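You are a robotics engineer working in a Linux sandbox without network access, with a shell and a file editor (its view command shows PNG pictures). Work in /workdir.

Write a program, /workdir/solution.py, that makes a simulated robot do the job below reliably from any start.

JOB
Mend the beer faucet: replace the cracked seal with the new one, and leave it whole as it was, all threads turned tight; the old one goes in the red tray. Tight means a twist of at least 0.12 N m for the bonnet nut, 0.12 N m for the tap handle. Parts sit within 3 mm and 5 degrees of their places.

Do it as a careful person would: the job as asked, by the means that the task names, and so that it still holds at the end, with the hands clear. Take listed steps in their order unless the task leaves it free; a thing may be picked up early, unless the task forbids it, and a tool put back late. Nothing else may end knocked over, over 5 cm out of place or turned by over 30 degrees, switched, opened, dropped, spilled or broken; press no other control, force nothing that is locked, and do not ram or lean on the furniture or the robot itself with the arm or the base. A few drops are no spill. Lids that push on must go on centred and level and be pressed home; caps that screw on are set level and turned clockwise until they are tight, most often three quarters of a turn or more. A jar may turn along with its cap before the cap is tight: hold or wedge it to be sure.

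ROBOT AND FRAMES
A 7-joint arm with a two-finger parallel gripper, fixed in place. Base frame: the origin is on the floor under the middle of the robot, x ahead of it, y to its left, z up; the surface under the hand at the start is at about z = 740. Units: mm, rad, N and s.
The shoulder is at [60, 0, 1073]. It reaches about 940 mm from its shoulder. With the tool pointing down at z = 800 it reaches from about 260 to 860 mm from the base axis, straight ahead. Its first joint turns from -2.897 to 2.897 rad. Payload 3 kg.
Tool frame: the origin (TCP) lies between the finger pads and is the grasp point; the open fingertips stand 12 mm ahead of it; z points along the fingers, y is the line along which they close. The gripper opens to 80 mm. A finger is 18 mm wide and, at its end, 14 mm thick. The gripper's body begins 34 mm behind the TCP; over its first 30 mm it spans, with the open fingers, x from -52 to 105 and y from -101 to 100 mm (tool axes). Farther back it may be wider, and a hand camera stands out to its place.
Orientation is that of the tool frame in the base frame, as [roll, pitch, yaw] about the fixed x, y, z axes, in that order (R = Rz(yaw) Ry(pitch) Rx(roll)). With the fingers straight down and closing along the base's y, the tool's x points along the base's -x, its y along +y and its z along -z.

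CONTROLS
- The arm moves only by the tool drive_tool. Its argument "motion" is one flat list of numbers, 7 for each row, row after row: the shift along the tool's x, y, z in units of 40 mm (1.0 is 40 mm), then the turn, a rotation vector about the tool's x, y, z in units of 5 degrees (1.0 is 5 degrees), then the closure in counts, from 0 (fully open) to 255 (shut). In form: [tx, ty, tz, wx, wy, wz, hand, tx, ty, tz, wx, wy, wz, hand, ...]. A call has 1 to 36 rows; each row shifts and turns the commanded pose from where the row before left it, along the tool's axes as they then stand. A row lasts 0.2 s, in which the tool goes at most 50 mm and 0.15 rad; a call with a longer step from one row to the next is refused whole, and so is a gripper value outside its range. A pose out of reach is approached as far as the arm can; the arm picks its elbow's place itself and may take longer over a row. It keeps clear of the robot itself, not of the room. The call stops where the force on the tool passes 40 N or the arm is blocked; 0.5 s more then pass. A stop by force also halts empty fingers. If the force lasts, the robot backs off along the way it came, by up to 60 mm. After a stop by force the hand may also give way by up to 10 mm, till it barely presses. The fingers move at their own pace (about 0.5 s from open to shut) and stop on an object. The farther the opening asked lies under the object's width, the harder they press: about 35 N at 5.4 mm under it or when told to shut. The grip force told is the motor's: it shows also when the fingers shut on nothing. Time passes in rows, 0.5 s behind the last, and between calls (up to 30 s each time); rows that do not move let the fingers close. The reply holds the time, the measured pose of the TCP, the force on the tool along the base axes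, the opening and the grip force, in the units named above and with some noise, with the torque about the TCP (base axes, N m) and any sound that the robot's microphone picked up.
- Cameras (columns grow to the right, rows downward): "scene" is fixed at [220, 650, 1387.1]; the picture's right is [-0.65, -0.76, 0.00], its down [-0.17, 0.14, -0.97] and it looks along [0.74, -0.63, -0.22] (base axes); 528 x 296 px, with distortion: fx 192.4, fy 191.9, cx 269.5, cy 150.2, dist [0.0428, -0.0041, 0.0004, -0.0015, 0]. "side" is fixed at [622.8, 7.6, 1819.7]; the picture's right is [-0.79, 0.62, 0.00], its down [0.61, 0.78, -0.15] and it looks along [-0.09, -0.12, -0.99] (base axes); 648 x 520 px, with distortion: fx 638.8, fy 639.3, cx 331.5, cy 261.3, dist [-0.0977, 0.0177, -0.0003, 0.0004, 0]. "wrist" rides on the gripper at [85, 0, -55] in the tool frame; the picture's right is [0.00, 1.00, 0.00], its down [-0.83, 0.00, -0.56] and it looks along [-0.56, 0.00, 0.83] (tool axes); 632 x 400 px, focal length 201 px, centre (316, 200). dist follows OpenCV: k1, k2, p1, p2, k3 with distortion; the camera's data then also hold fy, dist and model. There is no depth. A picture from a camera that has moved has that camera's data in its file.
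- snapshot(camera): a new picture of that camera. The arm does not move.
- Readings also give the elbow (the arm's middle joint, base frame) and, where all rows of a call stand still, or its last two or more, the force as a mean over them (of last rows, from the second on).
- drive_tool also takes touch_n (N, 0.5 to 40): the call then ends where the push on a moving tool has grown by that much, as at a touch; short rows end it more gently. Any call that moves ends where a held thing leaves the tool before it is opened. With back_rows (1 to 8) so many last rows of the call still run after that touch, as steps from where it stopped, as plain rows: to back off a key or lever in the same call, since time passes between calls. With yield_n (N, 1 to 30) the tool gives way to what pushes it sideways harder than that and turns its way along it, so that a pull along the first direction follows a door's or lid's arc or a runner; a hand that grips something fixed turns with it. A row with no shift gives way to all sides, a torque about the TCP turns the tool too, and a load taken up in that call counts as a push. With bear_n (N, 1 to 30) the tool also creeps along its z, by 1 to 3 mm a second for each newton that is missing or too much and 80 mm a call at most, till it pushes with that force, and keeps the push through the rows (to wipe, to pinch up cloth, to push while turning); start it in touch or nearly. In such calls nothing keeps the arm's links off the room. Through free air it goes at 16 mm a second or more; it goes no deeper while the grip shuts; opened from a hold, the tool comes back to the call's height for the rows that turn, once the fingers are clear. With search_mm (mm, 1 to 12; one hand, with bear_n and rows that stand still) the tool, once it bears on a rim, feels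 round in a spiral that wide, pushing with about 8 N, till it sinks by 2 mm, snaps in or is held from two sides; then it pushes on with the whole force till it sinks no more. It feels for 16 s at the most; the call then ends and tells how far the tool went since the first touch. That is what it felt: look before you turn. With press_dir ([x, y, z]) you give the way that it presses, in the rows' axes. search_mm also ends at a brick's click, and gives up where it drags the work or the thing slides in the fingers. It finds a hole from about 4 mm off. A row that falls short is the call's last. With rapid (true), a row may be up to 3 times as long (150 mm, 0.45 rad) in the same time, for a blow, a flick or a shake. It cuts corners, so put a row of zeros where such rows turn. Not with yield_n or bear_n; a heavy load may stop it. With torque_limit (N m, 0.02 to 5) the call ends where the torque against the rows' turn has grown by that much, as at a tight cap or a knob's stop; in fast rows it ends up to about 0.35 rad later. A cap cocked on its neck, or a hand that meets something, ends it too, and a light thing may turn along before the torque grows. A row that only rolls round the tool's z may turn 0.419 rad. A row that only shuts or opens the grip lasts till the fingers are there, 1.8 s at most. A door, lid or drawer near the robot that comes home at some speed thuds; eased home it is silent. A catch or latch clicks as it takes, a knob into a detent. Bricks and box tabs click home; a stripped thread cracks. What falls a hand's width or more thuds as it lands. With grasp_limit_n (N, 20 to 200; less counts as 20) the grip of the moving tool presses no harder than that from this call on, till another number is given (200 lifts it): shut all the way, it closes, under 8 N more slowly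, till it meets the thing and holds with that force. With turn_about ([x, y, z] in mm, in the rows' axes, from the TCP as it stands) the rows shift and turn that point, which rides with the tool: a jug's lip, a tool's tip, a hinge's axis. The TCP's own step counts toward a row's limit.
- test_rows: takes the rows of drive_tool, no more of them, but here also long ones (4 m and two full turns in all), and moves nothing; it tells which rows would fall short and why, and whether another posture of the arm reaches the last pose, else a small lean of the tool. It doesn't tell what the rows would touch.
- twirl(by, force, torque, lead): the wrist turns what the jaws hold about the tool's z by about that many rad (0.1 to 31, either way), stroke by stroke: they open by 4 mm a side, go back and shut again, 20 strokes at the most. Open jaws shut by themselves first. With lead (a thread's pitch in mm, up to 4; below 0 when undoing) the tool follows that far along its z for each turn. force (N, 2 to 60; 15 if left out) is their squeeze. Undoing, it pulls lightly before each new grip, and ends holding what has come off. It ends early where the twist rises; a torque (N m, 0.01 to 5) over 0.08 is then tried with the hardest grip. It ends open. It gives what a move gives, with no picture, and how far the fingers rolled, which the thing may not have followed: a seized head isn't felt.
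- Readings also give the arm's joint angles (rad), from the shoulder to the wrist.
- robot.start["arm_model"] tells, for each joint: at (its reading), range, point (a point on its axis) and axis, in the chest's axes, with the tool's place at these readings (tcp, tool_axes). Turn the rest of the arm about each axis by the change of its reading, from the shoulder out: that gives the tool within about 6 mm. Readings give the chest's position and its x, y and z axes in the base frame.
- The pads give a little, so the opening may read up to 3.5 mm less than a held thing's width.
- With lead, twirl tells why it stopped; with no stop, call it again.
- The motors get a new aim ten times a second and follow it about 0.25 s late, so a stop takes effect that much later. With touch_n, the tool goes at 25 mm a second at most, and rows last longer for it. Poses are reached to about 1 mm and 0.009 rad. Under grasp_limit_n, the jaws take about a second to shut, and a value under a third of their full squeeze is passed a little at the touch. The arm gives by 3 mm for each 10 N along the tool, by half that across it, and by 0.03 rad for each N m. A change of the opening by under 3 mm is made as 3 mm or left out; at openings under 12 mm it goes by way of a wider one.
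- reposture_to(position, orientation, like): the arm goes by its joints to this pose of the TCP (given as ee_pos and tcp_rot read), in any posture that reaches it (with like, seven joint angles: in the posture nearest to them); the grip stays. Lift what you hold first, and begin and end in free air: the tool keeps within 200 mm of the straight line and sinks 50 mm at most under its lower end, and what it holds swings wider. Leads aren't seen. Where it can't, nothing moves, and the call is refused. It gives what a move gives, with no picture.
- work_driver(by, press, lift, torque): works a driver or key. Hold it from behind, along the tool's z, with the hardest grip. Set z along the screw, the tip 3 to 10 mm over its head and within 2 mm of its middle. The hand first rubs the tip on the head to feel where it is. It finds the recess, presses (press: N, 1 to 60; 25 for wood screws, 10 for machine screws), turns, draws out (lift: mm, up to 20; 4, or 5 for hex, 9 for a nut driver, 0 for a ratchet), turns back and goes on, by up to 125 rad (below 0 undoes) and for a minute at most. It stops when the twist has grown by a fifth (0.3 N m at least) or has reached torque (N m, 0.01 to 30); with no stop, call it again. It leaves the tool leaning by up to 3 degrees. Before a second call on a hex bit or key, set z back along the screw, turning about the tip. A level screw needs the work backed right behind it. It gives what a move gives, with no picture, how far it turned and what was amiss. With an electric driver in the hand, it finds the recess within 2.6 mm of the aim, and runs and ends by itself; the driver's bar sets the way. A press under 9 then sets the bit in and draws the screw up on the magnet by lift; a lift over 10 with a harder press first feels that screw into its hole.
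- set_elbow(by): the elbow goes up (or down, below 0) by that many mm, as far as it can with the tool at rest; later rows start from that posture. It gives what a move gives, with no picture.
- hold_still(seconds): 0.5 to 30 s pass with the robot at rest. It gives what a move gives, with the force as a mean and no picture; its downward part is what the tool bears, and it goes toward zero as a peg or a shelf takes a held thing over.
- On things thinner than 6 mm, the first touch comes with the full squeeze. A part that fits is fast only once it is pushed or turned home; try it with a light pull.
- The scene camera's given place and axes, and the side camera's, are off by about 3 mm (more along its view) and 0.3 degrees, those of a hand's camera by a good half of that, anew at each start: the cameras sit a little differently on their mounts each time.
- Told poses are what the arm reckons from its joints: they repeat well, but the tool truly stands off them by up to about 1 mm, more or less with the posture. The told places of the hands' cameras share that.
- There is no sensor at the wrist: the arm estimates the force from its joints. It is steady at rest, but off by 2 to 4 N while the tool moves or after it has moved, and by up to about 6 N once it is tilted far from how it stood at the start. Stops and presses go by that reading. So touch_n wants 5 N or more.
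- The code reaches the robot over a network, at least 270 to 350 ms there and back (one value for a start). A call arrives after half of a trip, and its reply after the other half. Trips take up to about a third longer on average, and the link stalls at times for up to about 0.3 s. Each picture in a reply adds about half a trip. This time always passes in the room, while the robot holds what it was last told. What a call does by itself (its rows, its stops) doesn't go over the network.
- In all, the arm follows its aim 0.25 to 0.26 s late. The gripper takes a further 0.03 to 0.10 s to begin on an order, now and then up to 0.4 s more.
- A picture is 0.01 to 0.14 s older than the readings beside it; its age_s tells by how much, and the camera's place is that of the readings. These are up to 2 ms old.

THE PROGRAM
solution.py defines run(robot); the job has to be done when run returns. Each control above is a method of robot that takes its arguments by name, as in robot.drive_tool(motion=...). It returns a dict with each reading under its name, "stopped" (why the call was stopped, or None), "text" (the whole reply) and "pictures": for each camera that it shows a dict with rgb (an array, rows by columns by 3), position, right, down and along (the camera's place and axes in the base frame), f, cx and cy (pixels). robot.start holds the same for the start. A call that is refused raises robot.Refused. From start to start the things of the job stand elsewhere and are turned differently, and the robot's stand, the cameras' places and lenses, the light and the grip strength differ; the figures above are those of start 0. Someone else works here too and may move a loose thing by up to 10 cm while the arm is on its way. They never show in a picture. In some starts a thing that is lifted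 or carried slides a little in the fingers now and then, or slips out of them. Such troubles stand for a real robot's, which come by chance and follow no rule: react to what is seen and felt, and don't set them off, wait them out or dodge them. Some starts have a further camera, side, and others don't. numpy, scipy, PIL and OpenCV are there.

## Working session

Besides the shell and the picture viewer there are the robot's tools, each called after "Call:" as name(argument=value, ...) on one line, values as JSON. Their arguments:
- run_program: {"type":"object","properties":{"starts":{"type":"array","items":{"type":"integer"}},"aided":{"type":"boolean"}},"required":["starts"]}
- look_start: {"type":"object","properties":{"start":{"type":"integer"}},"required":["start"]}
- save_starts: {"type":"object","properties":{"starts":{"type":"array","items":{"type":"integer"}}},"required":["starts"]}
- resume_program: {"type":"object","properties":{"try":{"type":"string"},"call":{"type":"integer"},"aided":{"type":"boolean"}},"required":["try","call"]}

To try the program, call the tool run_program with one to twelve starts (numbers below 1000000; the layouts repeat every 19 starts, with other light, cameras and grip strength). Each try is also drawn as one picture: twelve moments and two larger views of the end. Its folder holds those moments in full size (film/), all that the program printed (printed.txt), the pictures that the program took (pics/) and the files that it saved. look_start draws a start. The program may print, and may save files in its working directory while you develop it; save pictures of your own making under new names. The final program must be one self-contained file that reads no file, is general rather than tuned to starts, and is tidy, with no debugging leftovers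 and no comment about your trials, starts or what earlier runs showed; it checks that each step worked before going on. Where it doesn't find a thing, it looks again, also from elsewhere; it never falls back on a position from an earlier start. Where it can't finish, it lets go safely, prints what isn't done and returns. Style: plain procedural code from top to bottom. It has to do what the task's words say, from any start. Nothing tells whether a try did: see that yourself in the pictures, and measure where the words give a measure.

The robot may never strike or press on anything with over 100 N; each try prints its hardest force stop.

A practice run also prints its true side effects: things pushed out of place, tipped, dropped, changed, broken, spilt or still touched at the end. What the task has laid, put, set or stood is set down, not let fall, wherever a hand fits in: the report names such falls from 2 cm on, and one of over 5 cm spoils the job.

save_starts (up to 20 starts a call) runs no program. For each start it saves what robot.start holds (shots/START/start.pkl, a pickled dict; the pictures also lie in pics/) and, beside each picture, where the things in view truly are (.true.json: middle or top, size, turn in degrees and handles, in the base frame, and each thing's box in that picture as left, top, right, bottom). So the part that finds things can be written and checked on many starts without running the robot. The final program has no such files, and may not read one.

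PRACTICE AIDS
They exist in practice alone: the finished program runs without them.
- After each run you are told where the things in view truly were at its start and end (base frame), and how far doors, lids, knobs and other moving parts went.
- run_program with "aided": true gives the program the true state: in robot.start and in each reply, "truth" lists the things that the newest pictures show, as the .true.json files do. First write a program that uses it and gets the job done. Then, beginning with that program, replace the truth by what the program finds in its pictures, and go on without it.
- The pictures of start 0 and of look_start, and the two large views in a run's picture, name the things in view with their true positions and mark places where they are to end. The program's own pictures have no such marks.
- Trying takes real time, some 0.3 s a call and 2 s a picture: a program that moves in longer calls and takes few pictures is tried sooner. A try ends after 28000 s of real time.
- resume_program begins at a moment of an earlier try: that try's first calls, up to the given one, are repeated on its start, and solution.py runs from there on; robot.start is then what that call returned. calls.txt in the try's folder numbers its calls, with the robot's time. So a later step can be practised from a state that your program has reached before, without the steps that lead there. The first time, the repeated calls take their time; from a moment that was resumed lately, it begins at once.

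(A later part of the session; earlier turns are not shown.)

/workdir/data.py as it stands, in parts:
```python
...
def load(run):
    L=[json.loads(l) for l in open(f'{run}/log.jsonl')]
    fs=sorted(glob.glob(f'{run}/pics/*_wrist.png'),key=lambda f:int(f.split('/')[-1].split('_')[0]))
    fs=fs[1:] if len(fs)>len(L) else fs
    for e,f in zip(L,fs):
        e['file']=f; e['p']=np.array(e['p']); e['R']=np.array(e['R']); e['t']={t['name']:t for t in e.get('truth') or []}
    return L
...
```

View /workdir/runs/082_start811/film.png

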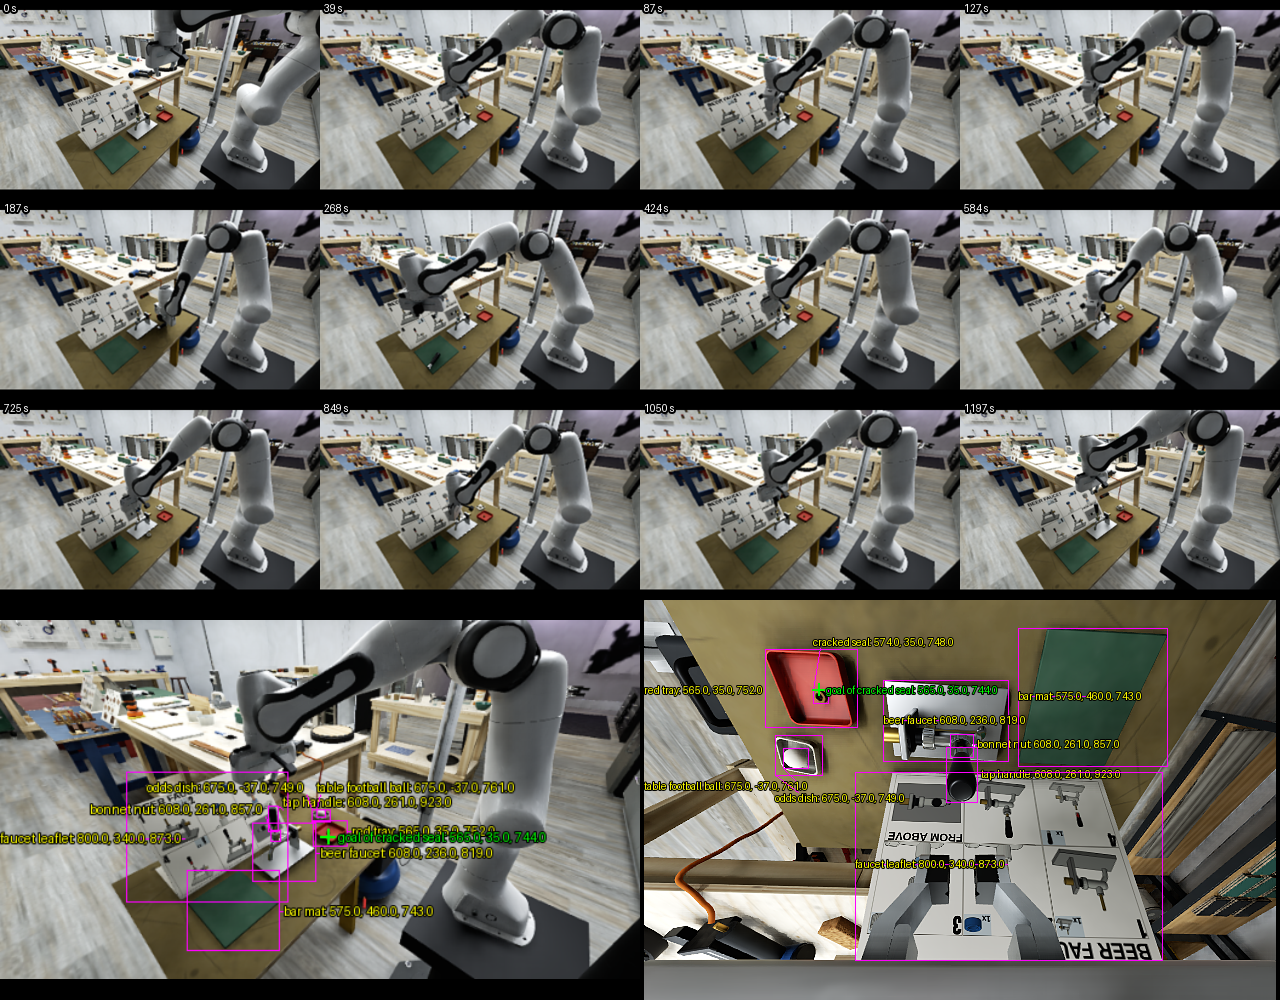

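View /workdir/runs/082_start801/film.png

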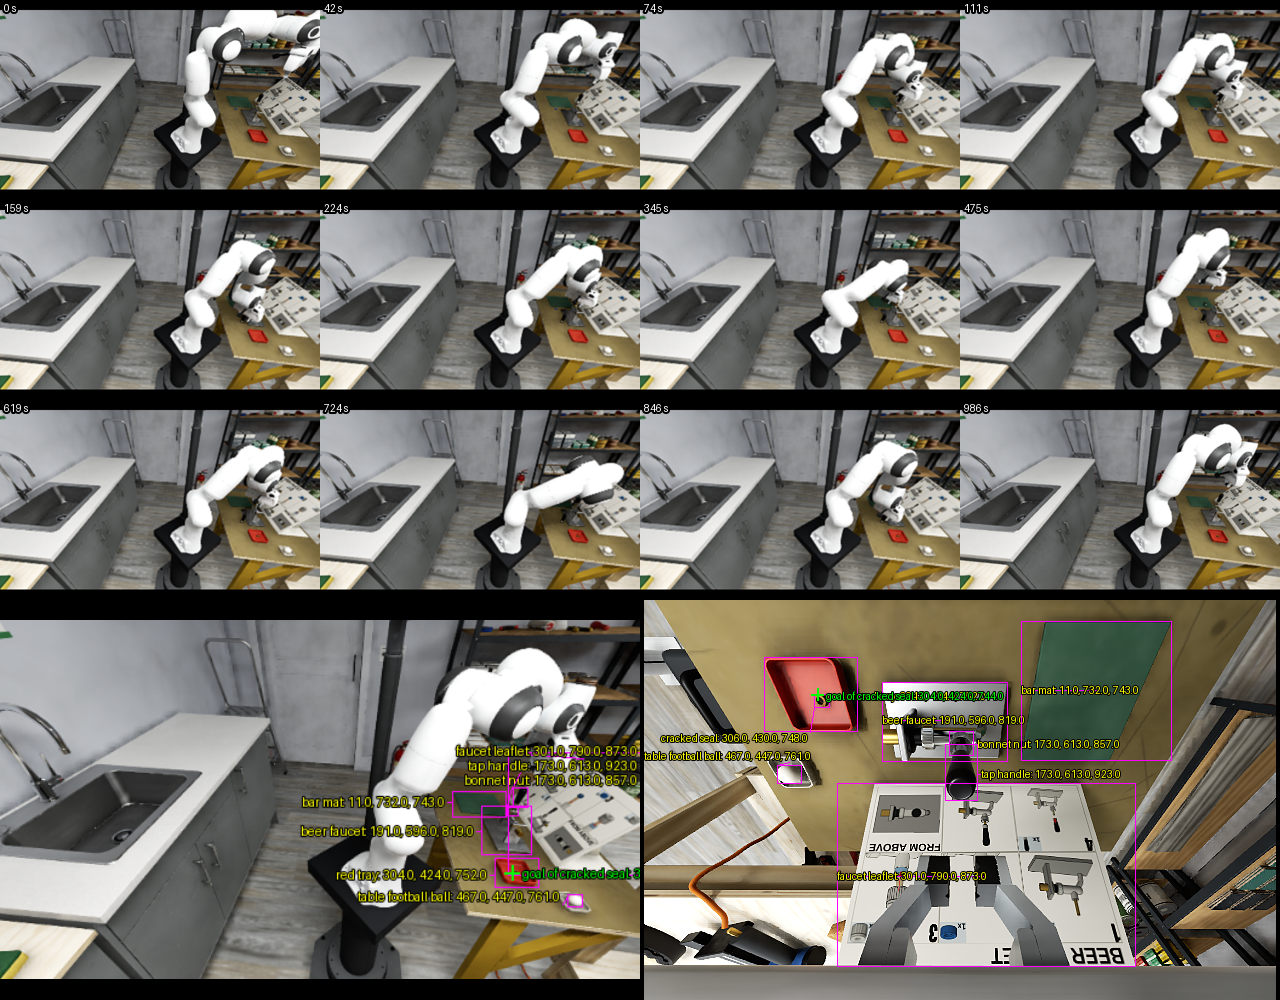

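Call:
run_program(starts=[812,813,814,815,816,817,818,819,820,821,822,823])

```text
start 812: the program ran to its end; ended at 1089 s after 638 calls; force stops 0; side effects: none; picture: runs/083_start812/film.png
truly, at the start (base frame, mm): new seal middle [190.0, 659.0, 744.0], turned 115.0 degrees; bonnet nut middle [315.0, 682.0, 857.0], turned -45.0 degrees; tap handle middle [315.0, 682.0, 923.0], turned -45.0 degrees; faucet scrap top [445.0, 495.0, 744.0], turned -45.0 degrees
truly, at the end (base frame, mm): new seal middle [316.0, 684.0, 859.0], turned 156.0 degrees; bonnet nut middle [315.0, 684.0, 857.0], turned -80.0 degrees; tap handle middle [315.0, 684.0, 923.0], turned -160.0 degrees; cracked seal middle [448.0, 500.0, 748.0], turned -15.0 degrees; faucet scrap top [445.0, 495.0, 744.0], turned -45.0 degrees; beer faucet middle [332.0, 666.0, 819.0], turned -46.0 degrees; faucet leaflet middle [455.0, 836.0, 873.0], turned -47.0 degrees; bar mat middle [151.0, 804.0, 743.0], turned -46.0 degrees; red tray middle [445.0, 495.0, 752.0], turned -45.0 degrees; table football ball middle [585.0, 513.0, 761.0], turned -137.0 degrees; odds dish middle [585.0, 513.0, 749.0], turned -47.0 degrees
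Trying to screw the bonnet nut tight: the bonnet nut slipped out of the fingers.
The bonnet nut has fallen over; standing it up.
The bonnet nut has fallen over; standing it up.
The faucet is mended.

start 813: the program ran to its end; ended at 895 s after 536 calls; force stops 0; side effects: none; picture: runs/083_start813/film.png
truly, at the start (base frame, mm): new seal middle [368.0, 252.0, 744.0], turned 159.0 degrees; bonnet nut middle [555.0, 360.0, 857.0], turned -90.0 degrees; tap handle middle [555.0, 360.0, 923.0], turned -90.0 degrees; faucet scrap top [515.0, 135.0, 744.0], turned -90.0 degrees; beer faucet middle [555.0, 335.0, 819.0], turned -90.0 degrees
truly, at the end (base frame, mm): new seal middle [559.0, 361.0, 859.0], turned 119.0 degrees; bonnet nut middle [559.0, 362.0, 857.0], turned 111.0 degrees; tap handle middle [559.0, 362.0, 923.0], turned 138.0 degrees; cracked seal middle [514.0, 141.0, 748.0], turned -46.0 degrees; faucet scrap top [515.0, 135.0, 744.0], turned -90.0 degrees; beer faucet middle [558.0, 337.0, 819.0], turned -91.0 degrees; faucet leaflet middle [755.0, 388.0, 873.0], turned -88.0 degrees; bar mat middle [525.0, 560.0, 743.0], turned -90.0 degrees; red tray middle [515.0, 135.0, 752.0], turned -90.0 degrees; table football ball middle [629.0, 26.0, 761.0], turned 177.0 degrees
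The faucet is mended.

start 814: the program ran to its end; ended at 970 s after 588 calls; force stops 0; side effects: none; picture: runs/083_start814/film.png
truly, at the start (base frame, mm): new seal middle [523.0, 660.0, 750.0], turned 102.0 degrees; bonnet nut middle [605.0, 410.0, 857.0], turned -90.0 degrees; tap handle middle [605.0, 410.0, 923.0], turned -90.0 degrees; faucet scrap top [565.0, 185.0, 744.0], turned -90.0 degrees
truly, at the end (base frame, mm): new seal middle [606.0, 411.0, 859.0], turned 85.0 degrees; bonnet nut middle [605.0, 411.0, 857.0], turned 119.0 degrees; tap handle middle [605.0, 411.0, 923.0], turned 105.0 degrees; cracked seal middle [569.0, 186.0, 748.0], turned -52.0 degrees; faucet scrap top [565.0, 185.0, 744.0], turned -90.0 degrees; beer faucet middle [605.0, 386.0, 819.0], turned -90.0 degrees; faucet leaflet middle [794.0, 451.0, 873.0], turned -90.0 degrees; red tray middle [565.0, 185.0, 752.0], turned -90.0 degrees; bar mat middle [504.0, 645.0, 743.0], turned -84.0 degrees; table football ball middle [723.0, 159.0, 761.0], turned -162.0 degrees; odds dish middle [723.0, 159.0, 749.0], turned -72.0 degrees
The faucet is mended.

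start 815: the program ran to its end; ended at 933 s after 544 calls; force stops 0; side effects: none; picture: runs/083_start815/film.png
truly, at the start (base frame, mm): new seal middle [38.0, 649.0, 750.0], turned 151.0 degrees; bonnet nut middle [279.0, 647.0, 857.0], turned -45.0 degrees; tap handle middle [279.0, 647.0, 923.0], turned -45.0 degrees; faucet scrap top [410.0, 460.0, 744.0], turned -45.0 degrees
truly, at the end (base frame, mm): new seal middle [280.0, 649.0, 859.0], turned 105.0 degrees; bonnet nut middle [279.0, 649.0, 857.0], turned 169.0 degrees; tap handle middle [279.0, 649.0, 923.0], turned 163.0 degrees; cracked seal middle [413.0, 465.0, 748.0], turned -2.0 degrees; faucet scrap top [410.0, 460.0, 744.0], turned -45.0 degrees; beer faucet middle [297.0, 631.0, 819.0], turned -45.0 degrees; faucet leaflet middle [404.0, 802.0, 873.0], turned -44.0 degrees; red tray middle [410.0, 460.0, 752.0], turned -45.0 degrees; bar mat middle [45.0, 747.0, 743.0], turned -42.0 degrees; table football ball middle [564.0, 539.0, 761.0], turned -154.0 degrees; odds dish middle [564.0, 539.0, 749.0], turned -64.0 degrees
The faucet is mended.

start 816: the program ran to its end; ended at 938 s after 568 calls; force stops 0; side effects: none; picture: runs/083_start816/film.png
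truly, at the start (base frame, mm): new seal middle [408.0, 621.0, 750.0], turned -99.0 degrees; bonnet nut middle [505.0, 360.0, 857.0], turned -90.0 degrees; tap handle middle [505.0, 360.0, 923.0], turned -90.0 degrees; faucet scrap top [465.0, 135.0, 744.0], turned -90.0 degrees; beer faucet middle [505.0, 335.0, 819.0], turned -90.0 degrees; red tray middle [465.0, 135.0, 752.0], turned -90.0 degrees; faucet leaflet middle [692.0, 373.0, 873.0], turned -90.0 degrees
truly, at the end (base frame, mm): new seal middle [505.0, 362.0, 859.0], turned -160.0 degrees; bonnet nut middle [505.0, 362.0, 857.0], turned 74.0 degrees; tap handle middle [505.0, 362.0, 923.0], turned 145.0 degrees; cracked seal middle [469.0, 137.0, 748.0], turned -47.0 degrees; faucet scrap top [465.0, 135.0, 744.0], turned -90.0 degrees; beer faucet middle [505.0, 337.0, 819.0], turned -89.0 degrees; faucet leaflet middle [692.0, 373.0, 873.0], turned -90.0 degrees; bar mat middle [463.0, 578.0, 743.0], turned -80.0 degrees; red tray middle [465.0, 135.0, 752.0], turned -90.0 degrees; table football ball middle [570.0, 70.0, 761.0], turned 176.0 degrees; odds dish middle [570.0, 70.0, 749.0], turned -94.0 degrees
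The faucet is mended.

start 817: the program ran to its end; ended at 942 s after 559 calls; force stops 0; side effects: none; picture: runs/083_start817/film.png
truly, at the start (base frame, mm): new seal middle [702.0, 25.0, 750.0], turned 121.0 degrees; bonnet nut middle [647.0, -138.0, 857.0], turned -135.0 degrees; tap handle middle [647.0, -138.0, 923.0], turned -135.0 degrees; faucet scrap top [460.0, -269.0, 744.0], turned -135.0 degrees
truly, at the end (base frame, mm): new seal middle [649.0, -139.0, 859.0], turned 77.0 degrees; bonnet nut middle [649.0, -139.0, 857.0], turned 73.0 degrees; tap handle middle [649.0, -139.0, 923.0], turned 100.0 degrees; cracked seal middle [463.0, -269.0, 748.0], turned -95.0 degrees; faucet scrap top [460.0, -269.0, 744.0], turned -135.0 degrees; beer faucet middle [631.0, -156.0, 819.0], turned -136.0 degrees; faucet leaflet middle [810.0, -251.0, 873.0], turned -134.0 degrees; red tray middle [460.0, -269.0, 752.0], turned -135.0 degrees; table football ball middle [536.0, -371.0, 761.0], turned 125.0 degrees; bar mat middle [774.0, 69.0, 743.0], turned -140.0 degrees; odds dish middle [536.0, -371.0, 749.0], turned -145.0 degrees
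The faucet is mended.

start 818: the program ran to its end; ended at 963 s after 600 calls; force stops 0; side effects: none; picture: runs/083_start818/film.png
truly, at the start (base frame, mm): new seal middle [129.0, 460.0, 744.0], turned 71.0 degrees; bonnet nut middle [209.0, 576.0, 857.0], turned -45.0 degrees; tap handle middle [209.0, 576.0, 923.0], turned -45.0 degrees; faucet scrap top [339.0, 389.0, 744.0], turned -45.0 degrees; table football ball middle [417.0, 453.0, 761.0], turned -134.0 degrees; red tray middle [339.0, 389.0, 752.0], turned -45.0 degrees; odds dish middle [417.0, 453.0, 749.0], turned -44.0 degrees
truly, at the end (base frame, mm): new seal middle [206.0, 577.0, 859.0], turned 33.0 degrees; bonnet nut middle [207.0, 578.0, 857.0], turned 138.0 degrees; tap handle middle [207.0, 578.0, 923.0], turned -179.0 degrees; cracked seal middle [342.0, 391.0, 748.0], turned -7.0 degrees; faucet scrap top [339.0, 389.0, 744.0], turned -45.0 degrees; beer faucet middle [225.0, 560.0, 819.0], turned -44.0 degrees; faucet leaflet middle [363.0, 731.0, 873.0], turned -45.0 degrees; bar mat middle [46.0, 697.0, 743.0], turned -45.0 degrees; table football ball middle [417.0, 453.0, 761.0], turned -134.0 degrees; red tray middle [339.0, 389.0, 752.0], turned -45.0 degrees; odds dish middle [417.0, 453.0, 749.0], turned -44.0 degrees
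The faucet is mended.

start 819: the program ran to its end; ended at 976 s after 613 calls; force stops 0; side effects: none; picture: runs/083_start819/film.png
truly, at the start (base frame, mm): new seal middle [164.0, 462.0, 744.0], turned -121.0 degrees; bonnet nut middle [244.0, 612.0, 857.0], turned -45.0 degrees; tap handle middle [244.0, 612.0, 923.0], turned -45.0 degrees; faucet scrap top [375.0, 424.0, 744.0], turned -45.0 degrees
truly, at the end (base frame, mm): new seal middle [245.0, 614.0, 859.0], turned -155.0 degrees; bonnet nut middle [244.0, 614.0, 857.0], turned 161.0 degrees; tap handle middle [244.0, 614.0, 923.0], turned -178.0 degrees; cracked seal middle [377.0, 427.0, 748.0], turned 16.0 degrees; faucet scrap top [375.0, 424.0, 744.0], turned -45.0 degrees; beer faucet middle [262.0, 596.0, 819.0], turned -46.0 degrees; faucet leaflet middle [364.0, 762.0, 873.0], turned -43.0 degrees; bar mat middle [81.0, 732.0, 743.0], turned -45.0 degrees; red tray middle [375.0, 424.0, 752.0], turned -45.0 degrees; table football ball middle [477.0, 373.0, 761.0], turned -142.0 degrees
The faucet is mended.

start 820: the program ran to its end; ended at 952 s after 545 calls; force stops 0; side effects: none; picture: runs/083_start820/film.png
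truly, at the start (base frame, mm): new seal middle [47.0, 604.0, 744.0], turned -143.0 degrees; bonnet nut middle [173.0, 612.0, 857.0], turned -45.0 degrees; tap handle middle [173.0, 612.0, 923.0], turned -45.0 degrees; faucet scrap top [304.0, 424.0, 744.0], turned -45.0 degrees; red tray middle [304.0, 424.0, 752.0], turned -45.0 degrees
truly, at the end (base frame, mm): new seal middle [174.0, 615.0, 859.0], turned 105.0 degrees; bonnet nut middle [174.0, 615.0, 857.0], turned 134.0 degrees; tap handle middle [174.0, 615.0, 923.0], turned 175.0 degrees; cracked seal middle [305.0, 427.0, 748.0], turned 5.0 degrees; faucet scrap top [304.0, 424.0, 744.0], turned -45.0 degrees; beer faucet middle [191.0, 597.0, 819.0], turned -46.0 degrees; faucet leaflet middle [301.0, 790.0, 873.0], turned -45.0 degrees; bar mat middle [10.0, 732.0, 743.0], turned -45.0 degrees; red tray middle [304.0, 424.0, 752.0], turned -45.0 degrees; table football ball middle [466.0, 447.0, 761.0], turned -133.0 degrees
The faucet is mended.

start 821: the program ran to its end; ended at 1171 s after 656 calls; force stops 0; side effects: none; picture: runs/083_start821/film.png
truly, at the start (base frame, mm): new seal middle [163.0, 579.0, 744.0], turned 172.0 degrees; bonnet nut middle [279.0, 647.0, 857.0], turned -45.0 degrees; tap handle middle [279.0, 647.0, 923.0], turned -45.0 degrees; faucet scrap top [410.0, 460.0, 744.0], turned -45.0 degrees
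truly, at the end (base frame, mm): new seal middle [282.0, 650.0, 859.0], turned 134.0 degrees; bonnet nut middle [281.0, 650.0, 857.0], turned -177.0 degrees; tap handle middle [281.0, 650.0, 923.0], turned -131.0 degrees; cracked seal middle [415.0, 467.0, 748.0], turned -2.0 degrees; faucet scrap top [410.0, 460.0, 744.0], turned -45.0 degrees; beer faucet middle [298.0, 632.0, 819.0], turned -46.0 degrees; faucet leaflet middle [419.0, 785.0, 873.0], turned -42.0 degrees; bar mat middle [114.0, 770.0, 743.0], turned -44.0 degrees; red tray middle [410.0, 460.0, 752.0], turned -45.0 degrees; table football ball middle [546.0, 440.0, 761.0], turned -116.0 degrees
Trying to take off the tap handle: the tap handle slipped out of the fingers.
The tap handle has fallen over; standing it up.
Trying to take off the tap handle: the tap handle slipped out of the fingers.
The tap handle has fallen over; standing it up.
The tap handle has fallen over; standing it up.
The tap handle has fallen over; standing it up.
The faucet is mended.

start 822: the program ran to its end; ended at 1083 s after 619 calls; force stops 0; side effects: none; picture: runs/083_start822/film.png
truly, at the start (base frame, mm): new seal middle [437.0, 537.0, 750.0], turned 169.0 degrees; bonnet nut middle [555.0, 310.0, 857.0], turned -90.0 degrees; tap handle middle [555.0, 310.0, 923.0], turned -90.0 degrees; faucet scrap top [515.0, 85.0, 744.0], turned -90.0 degrees
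truly, at the end (base frame, mm): new seal middle [557.0, 311.0, 859.0], turned 90.0 degrees; bonnet nut middle [557.0, 312.0, 857.0], turned 59.0 degrees; tap handle middle [557.0, 312.0, 923.0], turned 125.0 degrees; cracked seal middle [524.0, 81.0, 748.0], turned -56.0 degrees; faucet scrap top [515.0, 85.0, 744.0], turned -90.0 degrees; beer faucet middle [556.0, 287.0, 819.0], turned -90.0 degrees; faucet leaflet middle [762.0, 370.0, 873.0], turned -91.0 degrees; red tray middle [515.0, 85.0, 752.0], turned -90.0 degrees; bar mat middle [458.0, 517.0, 743.0], turned -79.0 degrees; table football ball middle [714.0, 75.0, 761.0], turned -154.0 degrees; odds dish middle [714.0, 75.0, 749.0], turned -64.0 degrees
Trying to fit the new seal: the new seal slipped out of the fingers.
The faucet is mended.

start 823: the program ran to its end; ended at 879 s after 536 calls; force stops 0; side effects: none; picture: runs/083_start823/film.png
truly, at the start (base frame, mm): new seal middle [113.0, 636.0, 744.0], turned -68.0 degrees; bonnet nut middle [315.0, 682.0, 857.0], turned -45.0 degrees; tap handle middle [315.0, 682.0, 923.0], turned -45.0 degrees; faucet scrap top [445.0, 495.0, 744.0], turned -45.0 degrees
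truly, at the end (base frame, mm): new seal middle [315.0, 684.0, 859.0], turned -106.0 degrees; bonnet nut middle [315.0, 683.0, 857.0], turned -161.0 degrees; tap handle middle [315.0, 683.0, 923.0], turned 165.0 degrees; cracked seal middle [447.0, 501.0, 748.0], turned 1.0 degrees; faucet scrap top [445.0, 495.0, 744.0], turned -45.0 degrees; beer faucet middle [332.0, 666.0, 819.0], turned -45.0 degrees; faucet leaflet middle [464.0, 835.0, 873.0], turned -45.0 degrees; bar mat middle [152.0, 803.0, 743.0], turned -45.0 degrees; red tray middle [445.0, 495.0, 752.0], turned -45.0 degrees; table football ball middle [586.0, 508.0, 761.0], turned -109.0 degrees; odds dish middle [586.0, 508.0, 749.0], turned -19.0 degrees
The faucet is mended.
```

```bash
cd /workdir && echo "sounds:"; grep -ho "sound[a-z_]*=.*\|heard[a-z_]*=.*" runs/08[01]_*/trace.txt | sort | uniq -c | head; echo "any earlier:"; grep -ho "sound[a-z_]*=.*\|heard[a-z_]*=.*" runs/0[4-7]*/trace.txt | cut -c1-80 | sort | uniq -c | sort -rn | head -5; python3 - <<'EOF'
import pickle
d=pickle.load(open('shots/0/start.pkl','rb')); print(list(d.keys()))
EOF
cmp solution.py cand_v10.py && diff cand_v9.py solution.py; grep -n -i "trial\|debug\|start [0-9]\|earlier\|TODO\|open(" solution.py; sed -n 60,72p solution.py
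```

```text
sounds:
any earlier:
     21 heard=thud
      1 heard=thud, thud
['stopped', 'text', 't', 'ee_pos', 'tcp_rot', 'ft_force', 'torque', 'grip_width', 'gripper_force', 'joint angles', 'elbow', 'chest position', 'chest axes', 'pictures', 'arm_model']
24a25
> PROOF_TWIST = 0.25                      # N m: the 0.12 that counts as tight, and room for the reading's error
117a119
>     bot.torque = reply["torque"][2]
244a247,252
> def colour_gains(picture):
>     """Factors that undo the wrist camera's colour cast, by the gripper's white body at the picture's foot."""
>     white = np.median(picture["rgb"][375:398, 150:480], axis=(0, 1)) + 1
>     return np.float32(white[1] / white)
> 
> 
246c254
<     view = Record(rgb=picture["rgb"].astype(np.float32), f=picture["f"],
---
>     view = Record(rgb=np.minimum(picture["rgb"] * bot.gains, 255 * bot.gains.min()), f=picture["f"],
851c859
<         # A seal is so flat that the fingertips are first set on the ground beside it.
---
>         # A seal is so flat that the fingertips feel for anything that it lies on, down to just over the bench.
853,854c861,862
<         lower(bot, BENCH + reach - 4, 6, 1)
<         level = bot.p[2] - reach
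---
>         touched = lower(bot, BENCH + reach + 1.5, 6, 1)
>         level = bot.p[2] - reach if touched else BENCH + 0.5
1031a1040,1067
> def take_hold(bot, part, travel):
>     """Rolls back and grips the part anew, that far over its seat, pressing it down lightly."""
>     jaws(bot, part.width + 14)
>     drive(bot, roll_rows(bot, ROLL_LEFT))
>     move(bot, at(bot.axis, part.seat + part.grip + max(travel, 0)), facing(heading(bot.R)))
>     grasp(bot, part)
>     shift_axis(bot, bot.p, 1.0)     # the closing fingers draw the hand to where the part is
>     drive(bot, [row(bot, (0, 0, 1))])
> 
> 
> def tighten(bot, part, travel):
>     """Turns the part home in short, slow strokes, and tells whether it has twice stood the proof twist.
> 
>     The twist is read as the torque that falls away when the fingers open. It rises and falls as
>     they slide round the part's facets, so the strokes differ in length."""
>     proofs = 0
>     for count in (9, 4, 7, 10, 5, 8, 11, 3, 6, 9):
>         take_hold(bot, part, travel)
>         drive(bot, [row(bot, turn=(0, 0, 0.05))] * count + [row(bot)] * 4)
>         loaded = bot.torque
>         jaws(bot, part.width + 14)
>         drive(bot, [row(bot)] * 4)
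>         proofs += loaded - bot.torque > PROOF_TWIST
>         if proofs == 2:
>             return True
>     return False
> 
> 
1033,1034c1069,1072
<     """Turns the part right, stroke by stroke, until the torque stops two strokes in a row."""
<     stopped_before = False
---
>     """Turns the part right, stroke by stroke, until the torque stops two strokes in a row, and tightens it.
> 
>     Such a stop swings the wrist back, which leaves the part a little short of its seat."""
>     stops = 0
1036,1042c1074
<         jaws(bot, part.width + 14)
<         drive(bot, roll_rows(bot, ROLL_LEFT))
<         move(bot, at(bot.axis, part.seat + part.grip + max(travel, 0)), facing(heading(bot.R)))
<         grasp(bot, part)
<         shift_axis(bot, bot.p, 1.0)     # the closing fingers draw the hand to where the part is
<         drive(bot, [row(bot, (0, 0, 1))])
<         start = bot.roll
---
>         take_hold(bot, part, travel)
1044,1047c1076,1081
<         travel -= part.pitch * max(bot.roll - start, 0.3) / (2 * np.pi)
<         if stopped and stopped_before and bot.roll - start < 0.8:
<             return
<         stopped_before = stopped
---
>         travel -= part.pitch * max(bot.roll - ROLL_LEFT, 0.3) / (2 * np.pi)
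>         stops = stops + 1 if stopped else 0
>         if stops == 2:
>             if tighten(bot, part, travel):
>                 return
>             stops, travel = 0, travel - part.pitch / 2
1176a1211
>         gains=colour_gains(robot.start["pictures"]["wrist"]),
921:def move_into_open(bot, part, place, way):
952:        move_into_open(bot, part, place, way)
    [(2.4, 600, 1250, 2.0, 0), (2.8, 480, 1700, 2.8, 1.0), (2.8, 300, 1750, 2.8, 1.57), (1.0, 300, 1750, 1.0, 1.57)],
    [(2.4, 540, 1250, 2.0, 0), (3.0, 560, 1550, 3.0, 1.0), (3.0, 250, 1850, 3.0, 2.2), (1.0, 250, 1850, 1.0, 2.2)],
]


class Trouble(Exception):
    """A step did not work out."""


# ---------------------------------------------------------------- geometry

def wrap(angle, middle=0.0):
    return (angle - middle + np.pi) % (2 * np.pi) - np.pi + middle
```

Call:
run_program(starts=[9001,23457,51234,77001,120345,250017,333331,480222,612345,700019,854321,987654])

```text
start 9001: the program ran to its end; ended at 939 s after 551 calls; force stops 0; side effects: none; picture: runs/084_start9001/film.png
truly, at the start (base frame, mm): new seal middle [190.0, 659.0, 744.0], turned 115.0 degrees; bonnet nut middle [315.0, 682.0, 857.0], turned -45.0 degrees; tap handle middle [315.0, 682.0, 923.0], turned -45.0 degrees; faucet scrap top [445.0, 495.0, 744.0], turned -45.0 degrees
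truly, at the end (base frame, mm): new seal middle [316.0, 683.0, 859.0], turned 87.0 degrees; bonnet nut middle [315.0, 683.0, 857.0], turned -164.0 degrees; tap handle middle [315.0, 683.0, 923.0], turned 158.0 degrees; cracked seal middle [449.0, 500.0, 748.0], turned -5.0 degrees; faucet scrap top [445.0, 495.0, 744.0], turned -45.0 degrees; beer faucet middle [333.0, 665.0, 819.0], turned -45.0 degrees; faucet leaflet middle [456.0, 836.0, 873.0], turned -47.0 degrees; bar mat middle [152.0, 803.0, 743.0], turned -45.0 degrees; red tray middle [445.0, 495.0, 752.0], turned -45.0 degrees; table football ball middle [585.0, 513.0, 761.0], turned -137.0 degrees; odds dish middle [585.0, 513.0, 749.0], turned -47.0 degrees
The faucet is mended.

start 23457: the program ran to its end; ended at 889 s after 520 calls; force stops 0; side effects: none; picture: runs/084_start23457/film.png
truly, at the start (base frame, mm): new seal middle [409.0, 296.0, 744.0], turned -54.0 degrees; bonnet nut middle [505.0, 310.0, 857.0], turned -90.0 degrees; tap handle middle [505.0, 310.0, 923.0], turned -90.0 degrees; faucet scrap top [465.0, 85.0, 744.0], turned -90.0 degrees; beer faucet middle [505.0, 285.0, 819.0], turned -90.0 degrees; bar mat middle [475.0, 510.0, 743.0], turned -90.0 degrees; faucet leaflet middle [702.0, 329.0, 873.0], turned -90.0 degrees
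truly, at the end (base frame, mm): new seal middle [507.0, 311.0, 859.0], turned -58.0 degrees; bonnet nut middle [507.0, 311.0, 857.0], turned 179.0 degrees; tap handle middle [507.0, 311.0, 923.0], turned 166.0 degrees; cracked seal middle [469.0, 86.0, 748.0], turned -61.0 degrees; faucet scrap top [465.0, 85.0, 744.0], turned -90.0 degrees; beer faucet middle [507.0, 286.0, 819.0], turned -90.0 degrees; faucet leaflet middle [702.0, 329.0, 873.0], turned -90.0 degrees; bar mat middle [475.0, 510.0, 743.0], turned -90.0 degrees; red tray middle [465.0, 85.0, 752.0], turned -90.0 degrees; table football ball middle [544.0, -24.0, 761.0], turned 175.0 degrees
The faucet is mended.

start 51234: the program ran to its end; ended at 916 s after 566 calls; force stops 0; side effects: none; picture: runs/084_start51234/film.png
truly, at the start (base frame, mm): new seal middle [-9.0, 809.0, 750.0], turned -24.0 degrees; bonnet nut middle [173.0, 682.0, 857.0], turned -45.0 degrees; tap handle middle [173.0, 682.0, 923.0], turned -45.0 degrees; faucet scrap top [304.0, 495.0, 744.0], turned -45.0 degrees
truly, at the end (base frame, mm): new seal middle [174.0, 685.0, 859.0], turned -40.0 degrees; bonnet nut middle [173.0, 684.0, 857.0], turned 163.0 degrees; tap handle middle [173.0, 684.0, 923.0], turned 153.0 degrees; cracked seal middle [305.0, 500.0, 748.0], turned -16.0 degrees; faucet scrap top [304.0, 495.0, 744.0], turned -45.0 degrees; beer faucet middle [191.0, 667.0, 819.0], turned -46.0 degrees; faucet leaflet middle [281.0, 839.0, 873.0], turned -44.0 degrees; red tray middle [304.0, 495.0, 752.0], turned -45.0 degrees; bar mat middle [-30.0, 797.0, 743.0], turned -61.0 degrees; table football ball middle [459.0, 560.0, 761.0], turned -119.0 degrees; odds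 dish middle [459.0, 560.0, 749.0], turned -29.0 degrees
The faucet is mended.

start 77001: the program ran to its end; ended at 922 s after 560 calls; force stops 0; side effects: none; picture: runs/084_start77001/film.png
truly, at the start (base frame, mm): new seal middle [472.0, 338.0, 744.0], turned 0.0 degrees; bonnet nut middle [605.0, 260.0, 857.0], turned -90.0 degrees; tap handle middle [605.0, 260.0, 923.0], turned -90.0 degrees; faucet scrap top [565.0, 35.0, 744.0], turned -90.0 degrees
truly, at the end (base frame, mm): new seal middle [607.0, 261.0, 859.0], turned -45.0 degrees; bonnet nut middle [607.0, 261.0, 857.0], turned 146.0 degrees; tap handle middle [607.0, 261.0, 923.0], turned 148.0 degrees; cracked seal middle [570.0, 38.0, 748.0], turned -57.0 degrees; faucet scrap top [565.0, 35.0, 744.0], turned -90.0 degrees; beer faucet middle [607.0, 236.0, 819.0], turned -91.0 degrees; faucet leaflet middle [799.0, 340.0, 873.0], turned -90.0 degrees; bar mat middle [575.0, 460.0, 743.0], turned -90.0 degrees; red tray middle [565.0, 35.0, 752.0], turned -90.0 degrees; table football ball middle [675.0, -36.0, 761.0], turned 168.0 degrees; odds dish middle [675.0, -36.0, 749.0], turned -102.0 degrees
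The faucet is mended.

start 120345: the program ran to its end; ended at 913 s after 533 calls; force stops 0; side effects: none; picture: runs/084_start120345/film.png
truly, at the start (base frame, mm): new seal middle [408.0, 621.0, 750.0], turned -99.0 degrees; bonnet nut middle [505.0, 360.0, 857.0], turned -90.0 degrees; tap handle middle [505.0, 360.0, 923.0], turned -90.0 degrees; faucet scrap top [465.0, 135.0, 744.0], turned -90.0 degrees; beer faucet middle [505.0, 335.0, 819.0], turned -90.0 degrees; faucet leaflet middle [692.0, 373.0, 873.0], turned -90.0 degrees; red tray middle [465.0, 135.0, 752.0], turned -90.0 degrees
truly, at the end (base frame, mm): new seal middle [508.0, 362.0, 859.0], turned -158.0 degrees; bonnet nut middle [508.0, 362.0, 857.0], turned 88.0 degrees; tap handle middle [508.0, 362.0, 923.0], turned 146.0 degrees; cracked seal middle [470.0, 137.0, 748.0], turned -49.0 degrees; faucet scrap top [465.0, 135.0, 744.0], turned -90.0 degrees; beer faucet middle [508.0, 337.0, 819.0], turned -90.0 degrees; faucet leaflet middle [692.0, 373.0, 873.0], turned -90.0 degrees; bar mat middle [463.0, 578.0, 743.0], turned -80.0 degrees; red tray middle [465.0, 135.0, 752.0], turned -90.0 degrees; table football ball middle [570.0, 70.0, 761.0], turned 176.0 degrees; odds dish middle [570.0, 70.0, 749.0], turned -94.0 degrees
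The faucet is mended.

start 250017: the program ran to its end; ended at 987 s after 577 calls; force stops 0; side effects: none; picture: runs/084_start250017/film.png
truly, at the start (base frame, mm): new seal middle [368.0, 252.0, 744.0], turned 159.0 degrees; bonnet nut middle [555.0, 360.0, 857.0], turned -90.0 degrees; tap handle middle [555.0, 360.0, 923.0], turned -90.0 degrees; faucet scrap top [515.0, 135.0, 744.0], turned -90.0 degrees; beer faucet middle [555.0, 335.0, 819.0], turned -90.0 degrees; red tray middle [515.0, 135.0, 752.0], turned -90.0 degrees
truly, at the end (base frame, mm): new seal middle [558.0, 361.0, 859.0], turned 119.0 degrees; bonnet nut middle [558.0, 361.0, 857.0], turned 59.0 degrees; tap handle middle [558.0, 361.0, 923.0], turned 126.0 degrees; cracked seal middle [519.0, 136.0, 748.0], turned -53.0 degrees; faucet scrap top [515.0, 135.0, 744.0], turned -90.0 degrees; beer faucet middle [558.0, 336.0, 819.0], turned -91.0 degrees; faucet leaflet middle [755.0, 388.0, 873.0], turned -88.0 degrees; bar mat middle [525.0, 560.0, 743.0], turned -90.0 degrees; red tray middle [515.0, 135.0, 752.0], turned -90.0 degrees; table football ball middle [629.0, 26.0, 761.0], turned 177.0 degrees
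The faucet is mended.

start 333331: the program ran to its end; ended at 1021 s after 593 calls; force stops 0; side effects: none; picture: runs/084_start333331/film.png
truly, at the start (base frame, mm): new seal middle [190.0, 659.0, 744.0], turned 115.0 degrees; bonnet nut middle [315.0, 682.0, 857.0], turned -45.0 degrees; tap handle middle [315.0, 682.0, 923.0], turned -45.0 degrees; faucet scrap top [445.0, 495.0, 744.0], turned -45.0 degrees
truly, at the end (base frame, mm): new seal middle [317.0, 685.0, 859.0], turned -114.0 degrees; bonnet nut middle [316.0, 685.0, 857.0], turned -138.0 degrees; tap handle middle [316.0, 685.0, 923.0], turned 165.0 degrees; cracked seal middle [449.0, 501.0, 748.0], turned -6.0 degrees; faucet scrap top [445.0, 495.0, 744.0], turned -45.0 degrees; beer faucet middle [334.0, 667.0, 819.0], turned -46.0 degrees; faucet leaflet middle [455.0, 836.0, 873.0], turned -47.0 degrees; bar mat middle [152.0, 803.0, 743.0], turned -45.0 degrees; red tray middle [445.0, 495.0, 752.0], turned -45.0 degrees; table football ball middle [585.0, 513.0, 761.0], turned -137.0 degrees; odds dish middle [585.0, 513.0, 749.0], turned -47.0 degrees
Trying to fit the new seal: the new seal slipped out of the fingers.
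Trying to fit the new seal: the hand met something on its way down.
The faucet is mended.

start 480222: the program ran to its end; ended at 969 s after 579 calls; force stops 0; side effects: none; picture: runs/084_start480222/film.png
truly, at the start (base frame, mm): new seal middle [523.0, 660.0, 750.0], turned 102.0 degrees; bonnet nut middle [605.0, 410.0, 857.0], turned -90.0 degrees; tap handle middle [605.0, 410.0, 923.0], turned -90.0 degrees; faucet scrap top [565.0, 185.0, 744.0], turned -90.0 degrees
truly, at the end (base frame, mm): new seal middle [607.0, 410.0, 859.0], turned 78.0 degrees; bonnet nut middle [607.0, 410.0, 857.0], turned 99.0 degrees; tap handle middle [607.0, 410.0, 923.0], turned 110.0 degrees; cracked seal middle [568.0, 187.0, 748.0], turned -53.0 degrees; faucet scrap top [565.0, 185.0, 744.0], turned -90.0 degrees; beer faucet middle [606.0, 385.0, 819.0], turned -90.0 degrees; faucet leaflet middle [794.0, 451.0, 873.0], turned -90.0 degrees; red tray middle [565.0, 185.0, 752.0], turned -90.0 degrees; table football ball middle [723.0, 159.0, 761.0], turned -162.0 degrees; bar mat middle [504.0, 645.0, 743.0], turned -84.0 degrees; odds dish middle [723.0, 159.0, 749.0], turned -72.0 degrees
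The faucet is mended.

start 612345: the program ran to its end; ended at 1049 s after 658 calls; force stops 0; side effects: none; picture: runs/084_start612345/film.png
truly, at the start (base frame, mm): new seal middle [472.0, 338.0, 744.0], turned 0.0 degrees; bonnet nut middle [605.0, 260.0, 857.0], turned -90.0 degrees; tap handle middle [605.0, 260.0, 923.0], turned -90.0 degrees; faucet scrap top [565.0, 35.0, 744.0], turned -90.0 degrees
truly, at the end (base frame, mm): new seal middle [607.0, 262.0, 859.0], turned -45.0 degrees; bonnet nut middle [606.0, 261.0, 857.0], turned 153.0 degrees; tap handle middle [606.0, 261.0, 923.0], turned 149.0 degrees; cracked seal middle [571.0, 34.0, 748.0], turned -45.0 degrees; faucet scrap top [565.0, 35.0, 744.0], turned -90.0 degrees; beer faucet middle [606.0, 236.0, 819.0], turned -90.0 degrees; faucet leaflet middle [799.0, 340.0, 873.0], turned -90.0 degrees; bar mat middle [575.0, 460.0, 743.0], turned -90.0 degrees; red tray middle [565.0, 35.0, 752.0], turned -90.0 degrees; table football ball middle [675.0, -36.0, 761.0], turned 168.0 degrees; odds dish middle [675.0, -36.0, 749.0], turned -102.0 degrees
The faucet is mended.

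start 700019: the program ran to its end; ended at 1000 s after 610 calls; force stops 0; side effects: none; picture: runs/084_start700019/film.png
truly, at the start (base frame, mm): new seal middle [164.0, 462.0, 744.0], turned -121.0 degrees; bonnet nut middle [244.0, 612.0, 857.0], turned -45.0 degrees; tap handle middle [244.0, 612.0, 923.0], turned -45.0 degrees; faucet scrap top [375.0, 424.0, 744.0], turned -45.0 degrees; beer faucet middle [262.0, 594.0, 819.0], turned -45.0 degrees; red tray middle [375.0, 424.0, 752.0], turned -45.0 degrees
truly, at the end (base frame, mm): new seal middle [245.0, 615.0, 859.0], turned -155.0 degrees; bonnet nut middle [245.0, 615.0, 857.0], turned 165.0 degrees; tap handle middle [245.0, 615.0, 923.0], turned 174.0 degrees; cracked seal middle [377.0, 428.0, 748.0], turned -8.0 degrees; faucet scrap top [375.0, 424.0, 744.0], turned -45.0 degrees; beer faucet middle [262.0, 597.0, 819.0], turned -45.0 degrees; faucet leaflet middle [364.0, 762.0, 873.0], turned -43.0 degrees; bar mat middle [81.0, 732.0, 743.0], turned -45.0 degrees; red tray middle [375.0, 424.0, 752.0], turned -45.0 degrees; table football ball middle [477.0, 373.0, 761.0], turned -142.0 degrees
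The faucet is mended.

start 854321: the program ran to its end; ended at 962 s after 573 calls; force stops 0; side effects: none; picture: runs/084_start854321/film.png
truly, at the start (base frame, mm): new seal middle [437.0, 536.0, 750.0], turned 169.0 degrees; bonnet nut middle [555.0, 310.0, 857.0], turned -90.0 degrees; tap handle middle [555.0, 310.0, 923.0], turned -90.0 degrees; faucet scrap top [515.0, 85.0, 744.0], turned -90.0 degrees
truly, at the end (base frame, mm): new seal middle [557.0, 310.0, 859.0], turned 114.0 degrees; bonnet nut middle [557.0, 311.0, 857.0], turned 63.0 degrees; tap handle middle [557.0, 311.0, 923.0], turned 148.0 degrees; cracked seal middle [520.0, 86.0, 748.0], turned -56.0 degrees; faucet scrap top [515.0, 85.0, 744.0], turned -90.0 degrees; beer faucet middle [557.0, 286.0, 819.0], turned -91.0 degrees; faucet leaflet middle [762.0, 370.0, 873.0], turned -91.0 degrees; red tray middle [515.0, 85.0, 752.0], turned -90.0 degrees; bar mat middle [458.0, 517.0, 743.0], turned -79.0 degrees; table football ball middle [714.0, 74.0, 761.0], turned -154.0 degrees; odds dish middle [714.0, 74.0, 749.0], turned -64.0 degrees
The faucet is mended.

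start 987654: the program ran to its end; ended at 897 s after 552 calls; force stops 0; side effects: none; picture: runs/084_start987654/film.png
truly, at the start (base frame, mm): new seal middle [368.0, 252.0, 744.0], turned 159.0 degrees; bonnet nut middle [555.0, 360.0, 857.0], turned -90.0 degrees; tap handle middle [555.0, 360.0, 923.0], turned -90.0 degrees; faucet scrap top [515.0, 135.0, 744.0], turned -90.0 degrees
truly, at the end (base frame, mm): new seal middle [556.0, 360.0, 859.0], turned 120.0 degrees; bonnet nut middle [556.0, 361.0, 857.0], turned 138.0 degrees; tap handle middle [556.0, 361.0, 923.0], turned 141.0 degrees; cracked seal middle [519.0, 137.0, 748.0], turned -50.0 degrees; faucet scrap top [515.0, 135.0, 744.0], turned -90.0 degrees; beer faucet middle [556.0, 336.0, 819.0], turned -91.0 degrees; faucet leaflet middle [755.0, 388.0, 873.0], turned -88.0 degrees; bar mat middle [525.0, 560.0, 743.0], turned -90.0 degrees; red tray middle [515.0, 135.0, 752.0], turned -90.0 degrees; table football ball middle [629.0, 26.0, 761.0], turned 177.0 degrees
The faucet is mended.
```

View /workdir/runs/084_start333331/film.png

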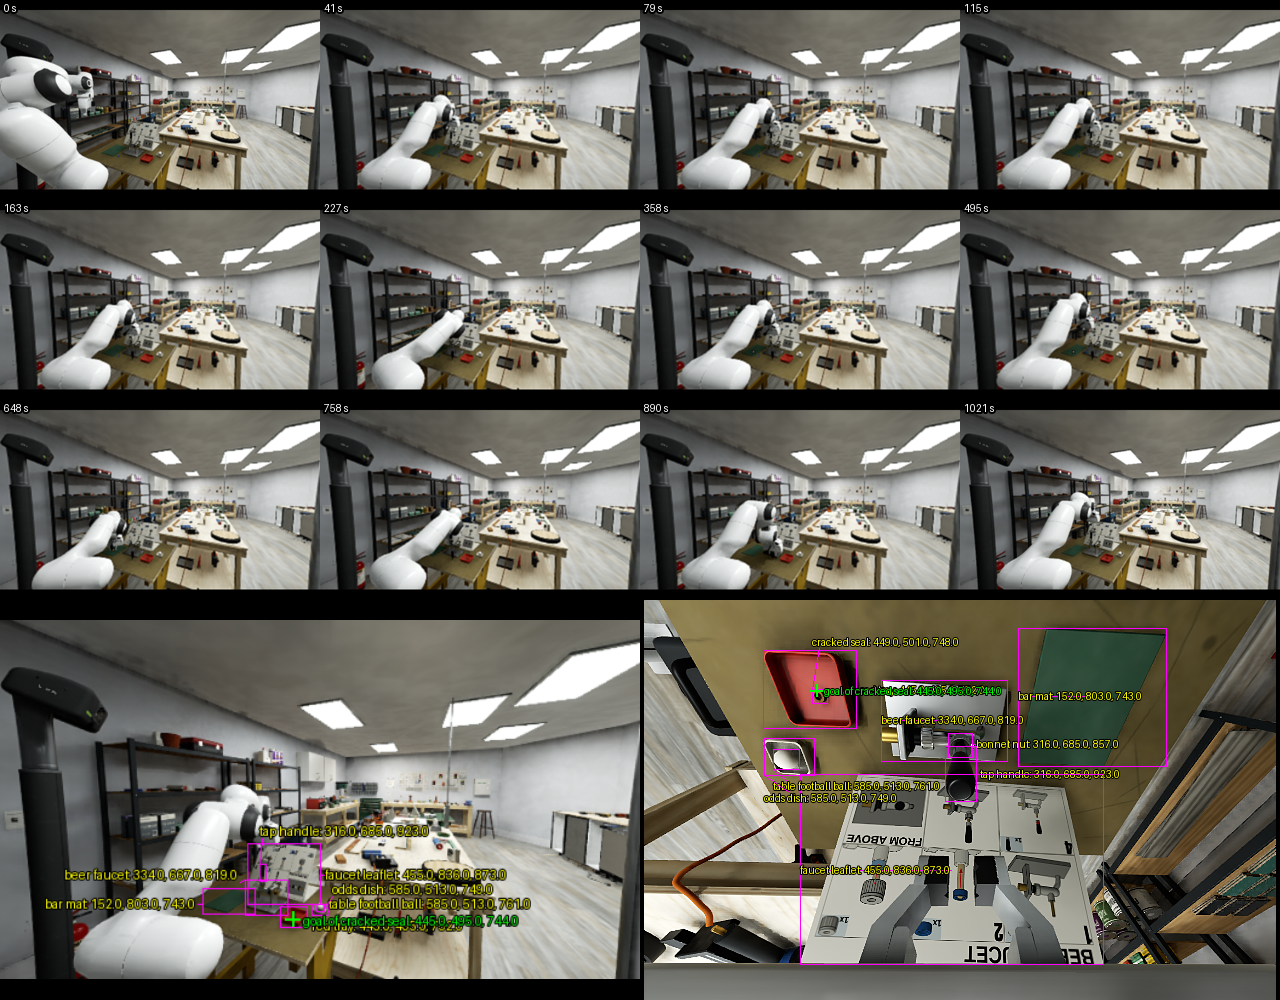

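```bash
cd /workdir && cmp solution.py cand_v10.py && cmp solution.py runs/084_start333331/solution.py && echo same; grep -c "slipped" runs/08[234]_*/printed.txt | grep -v ":0"; grep -L "faucet is mended" runs/08[234]_*/printed.txt
```

```text
same
runs/082_start801/printed.txt:1
runs/082_start811/printed.txt:1
runs/083_start812/printed.txt:1
runs/083_start821/printed.txt:2
runs/083_start822/printed.txt:1
runs/084_start333331/printed.txt:1
```

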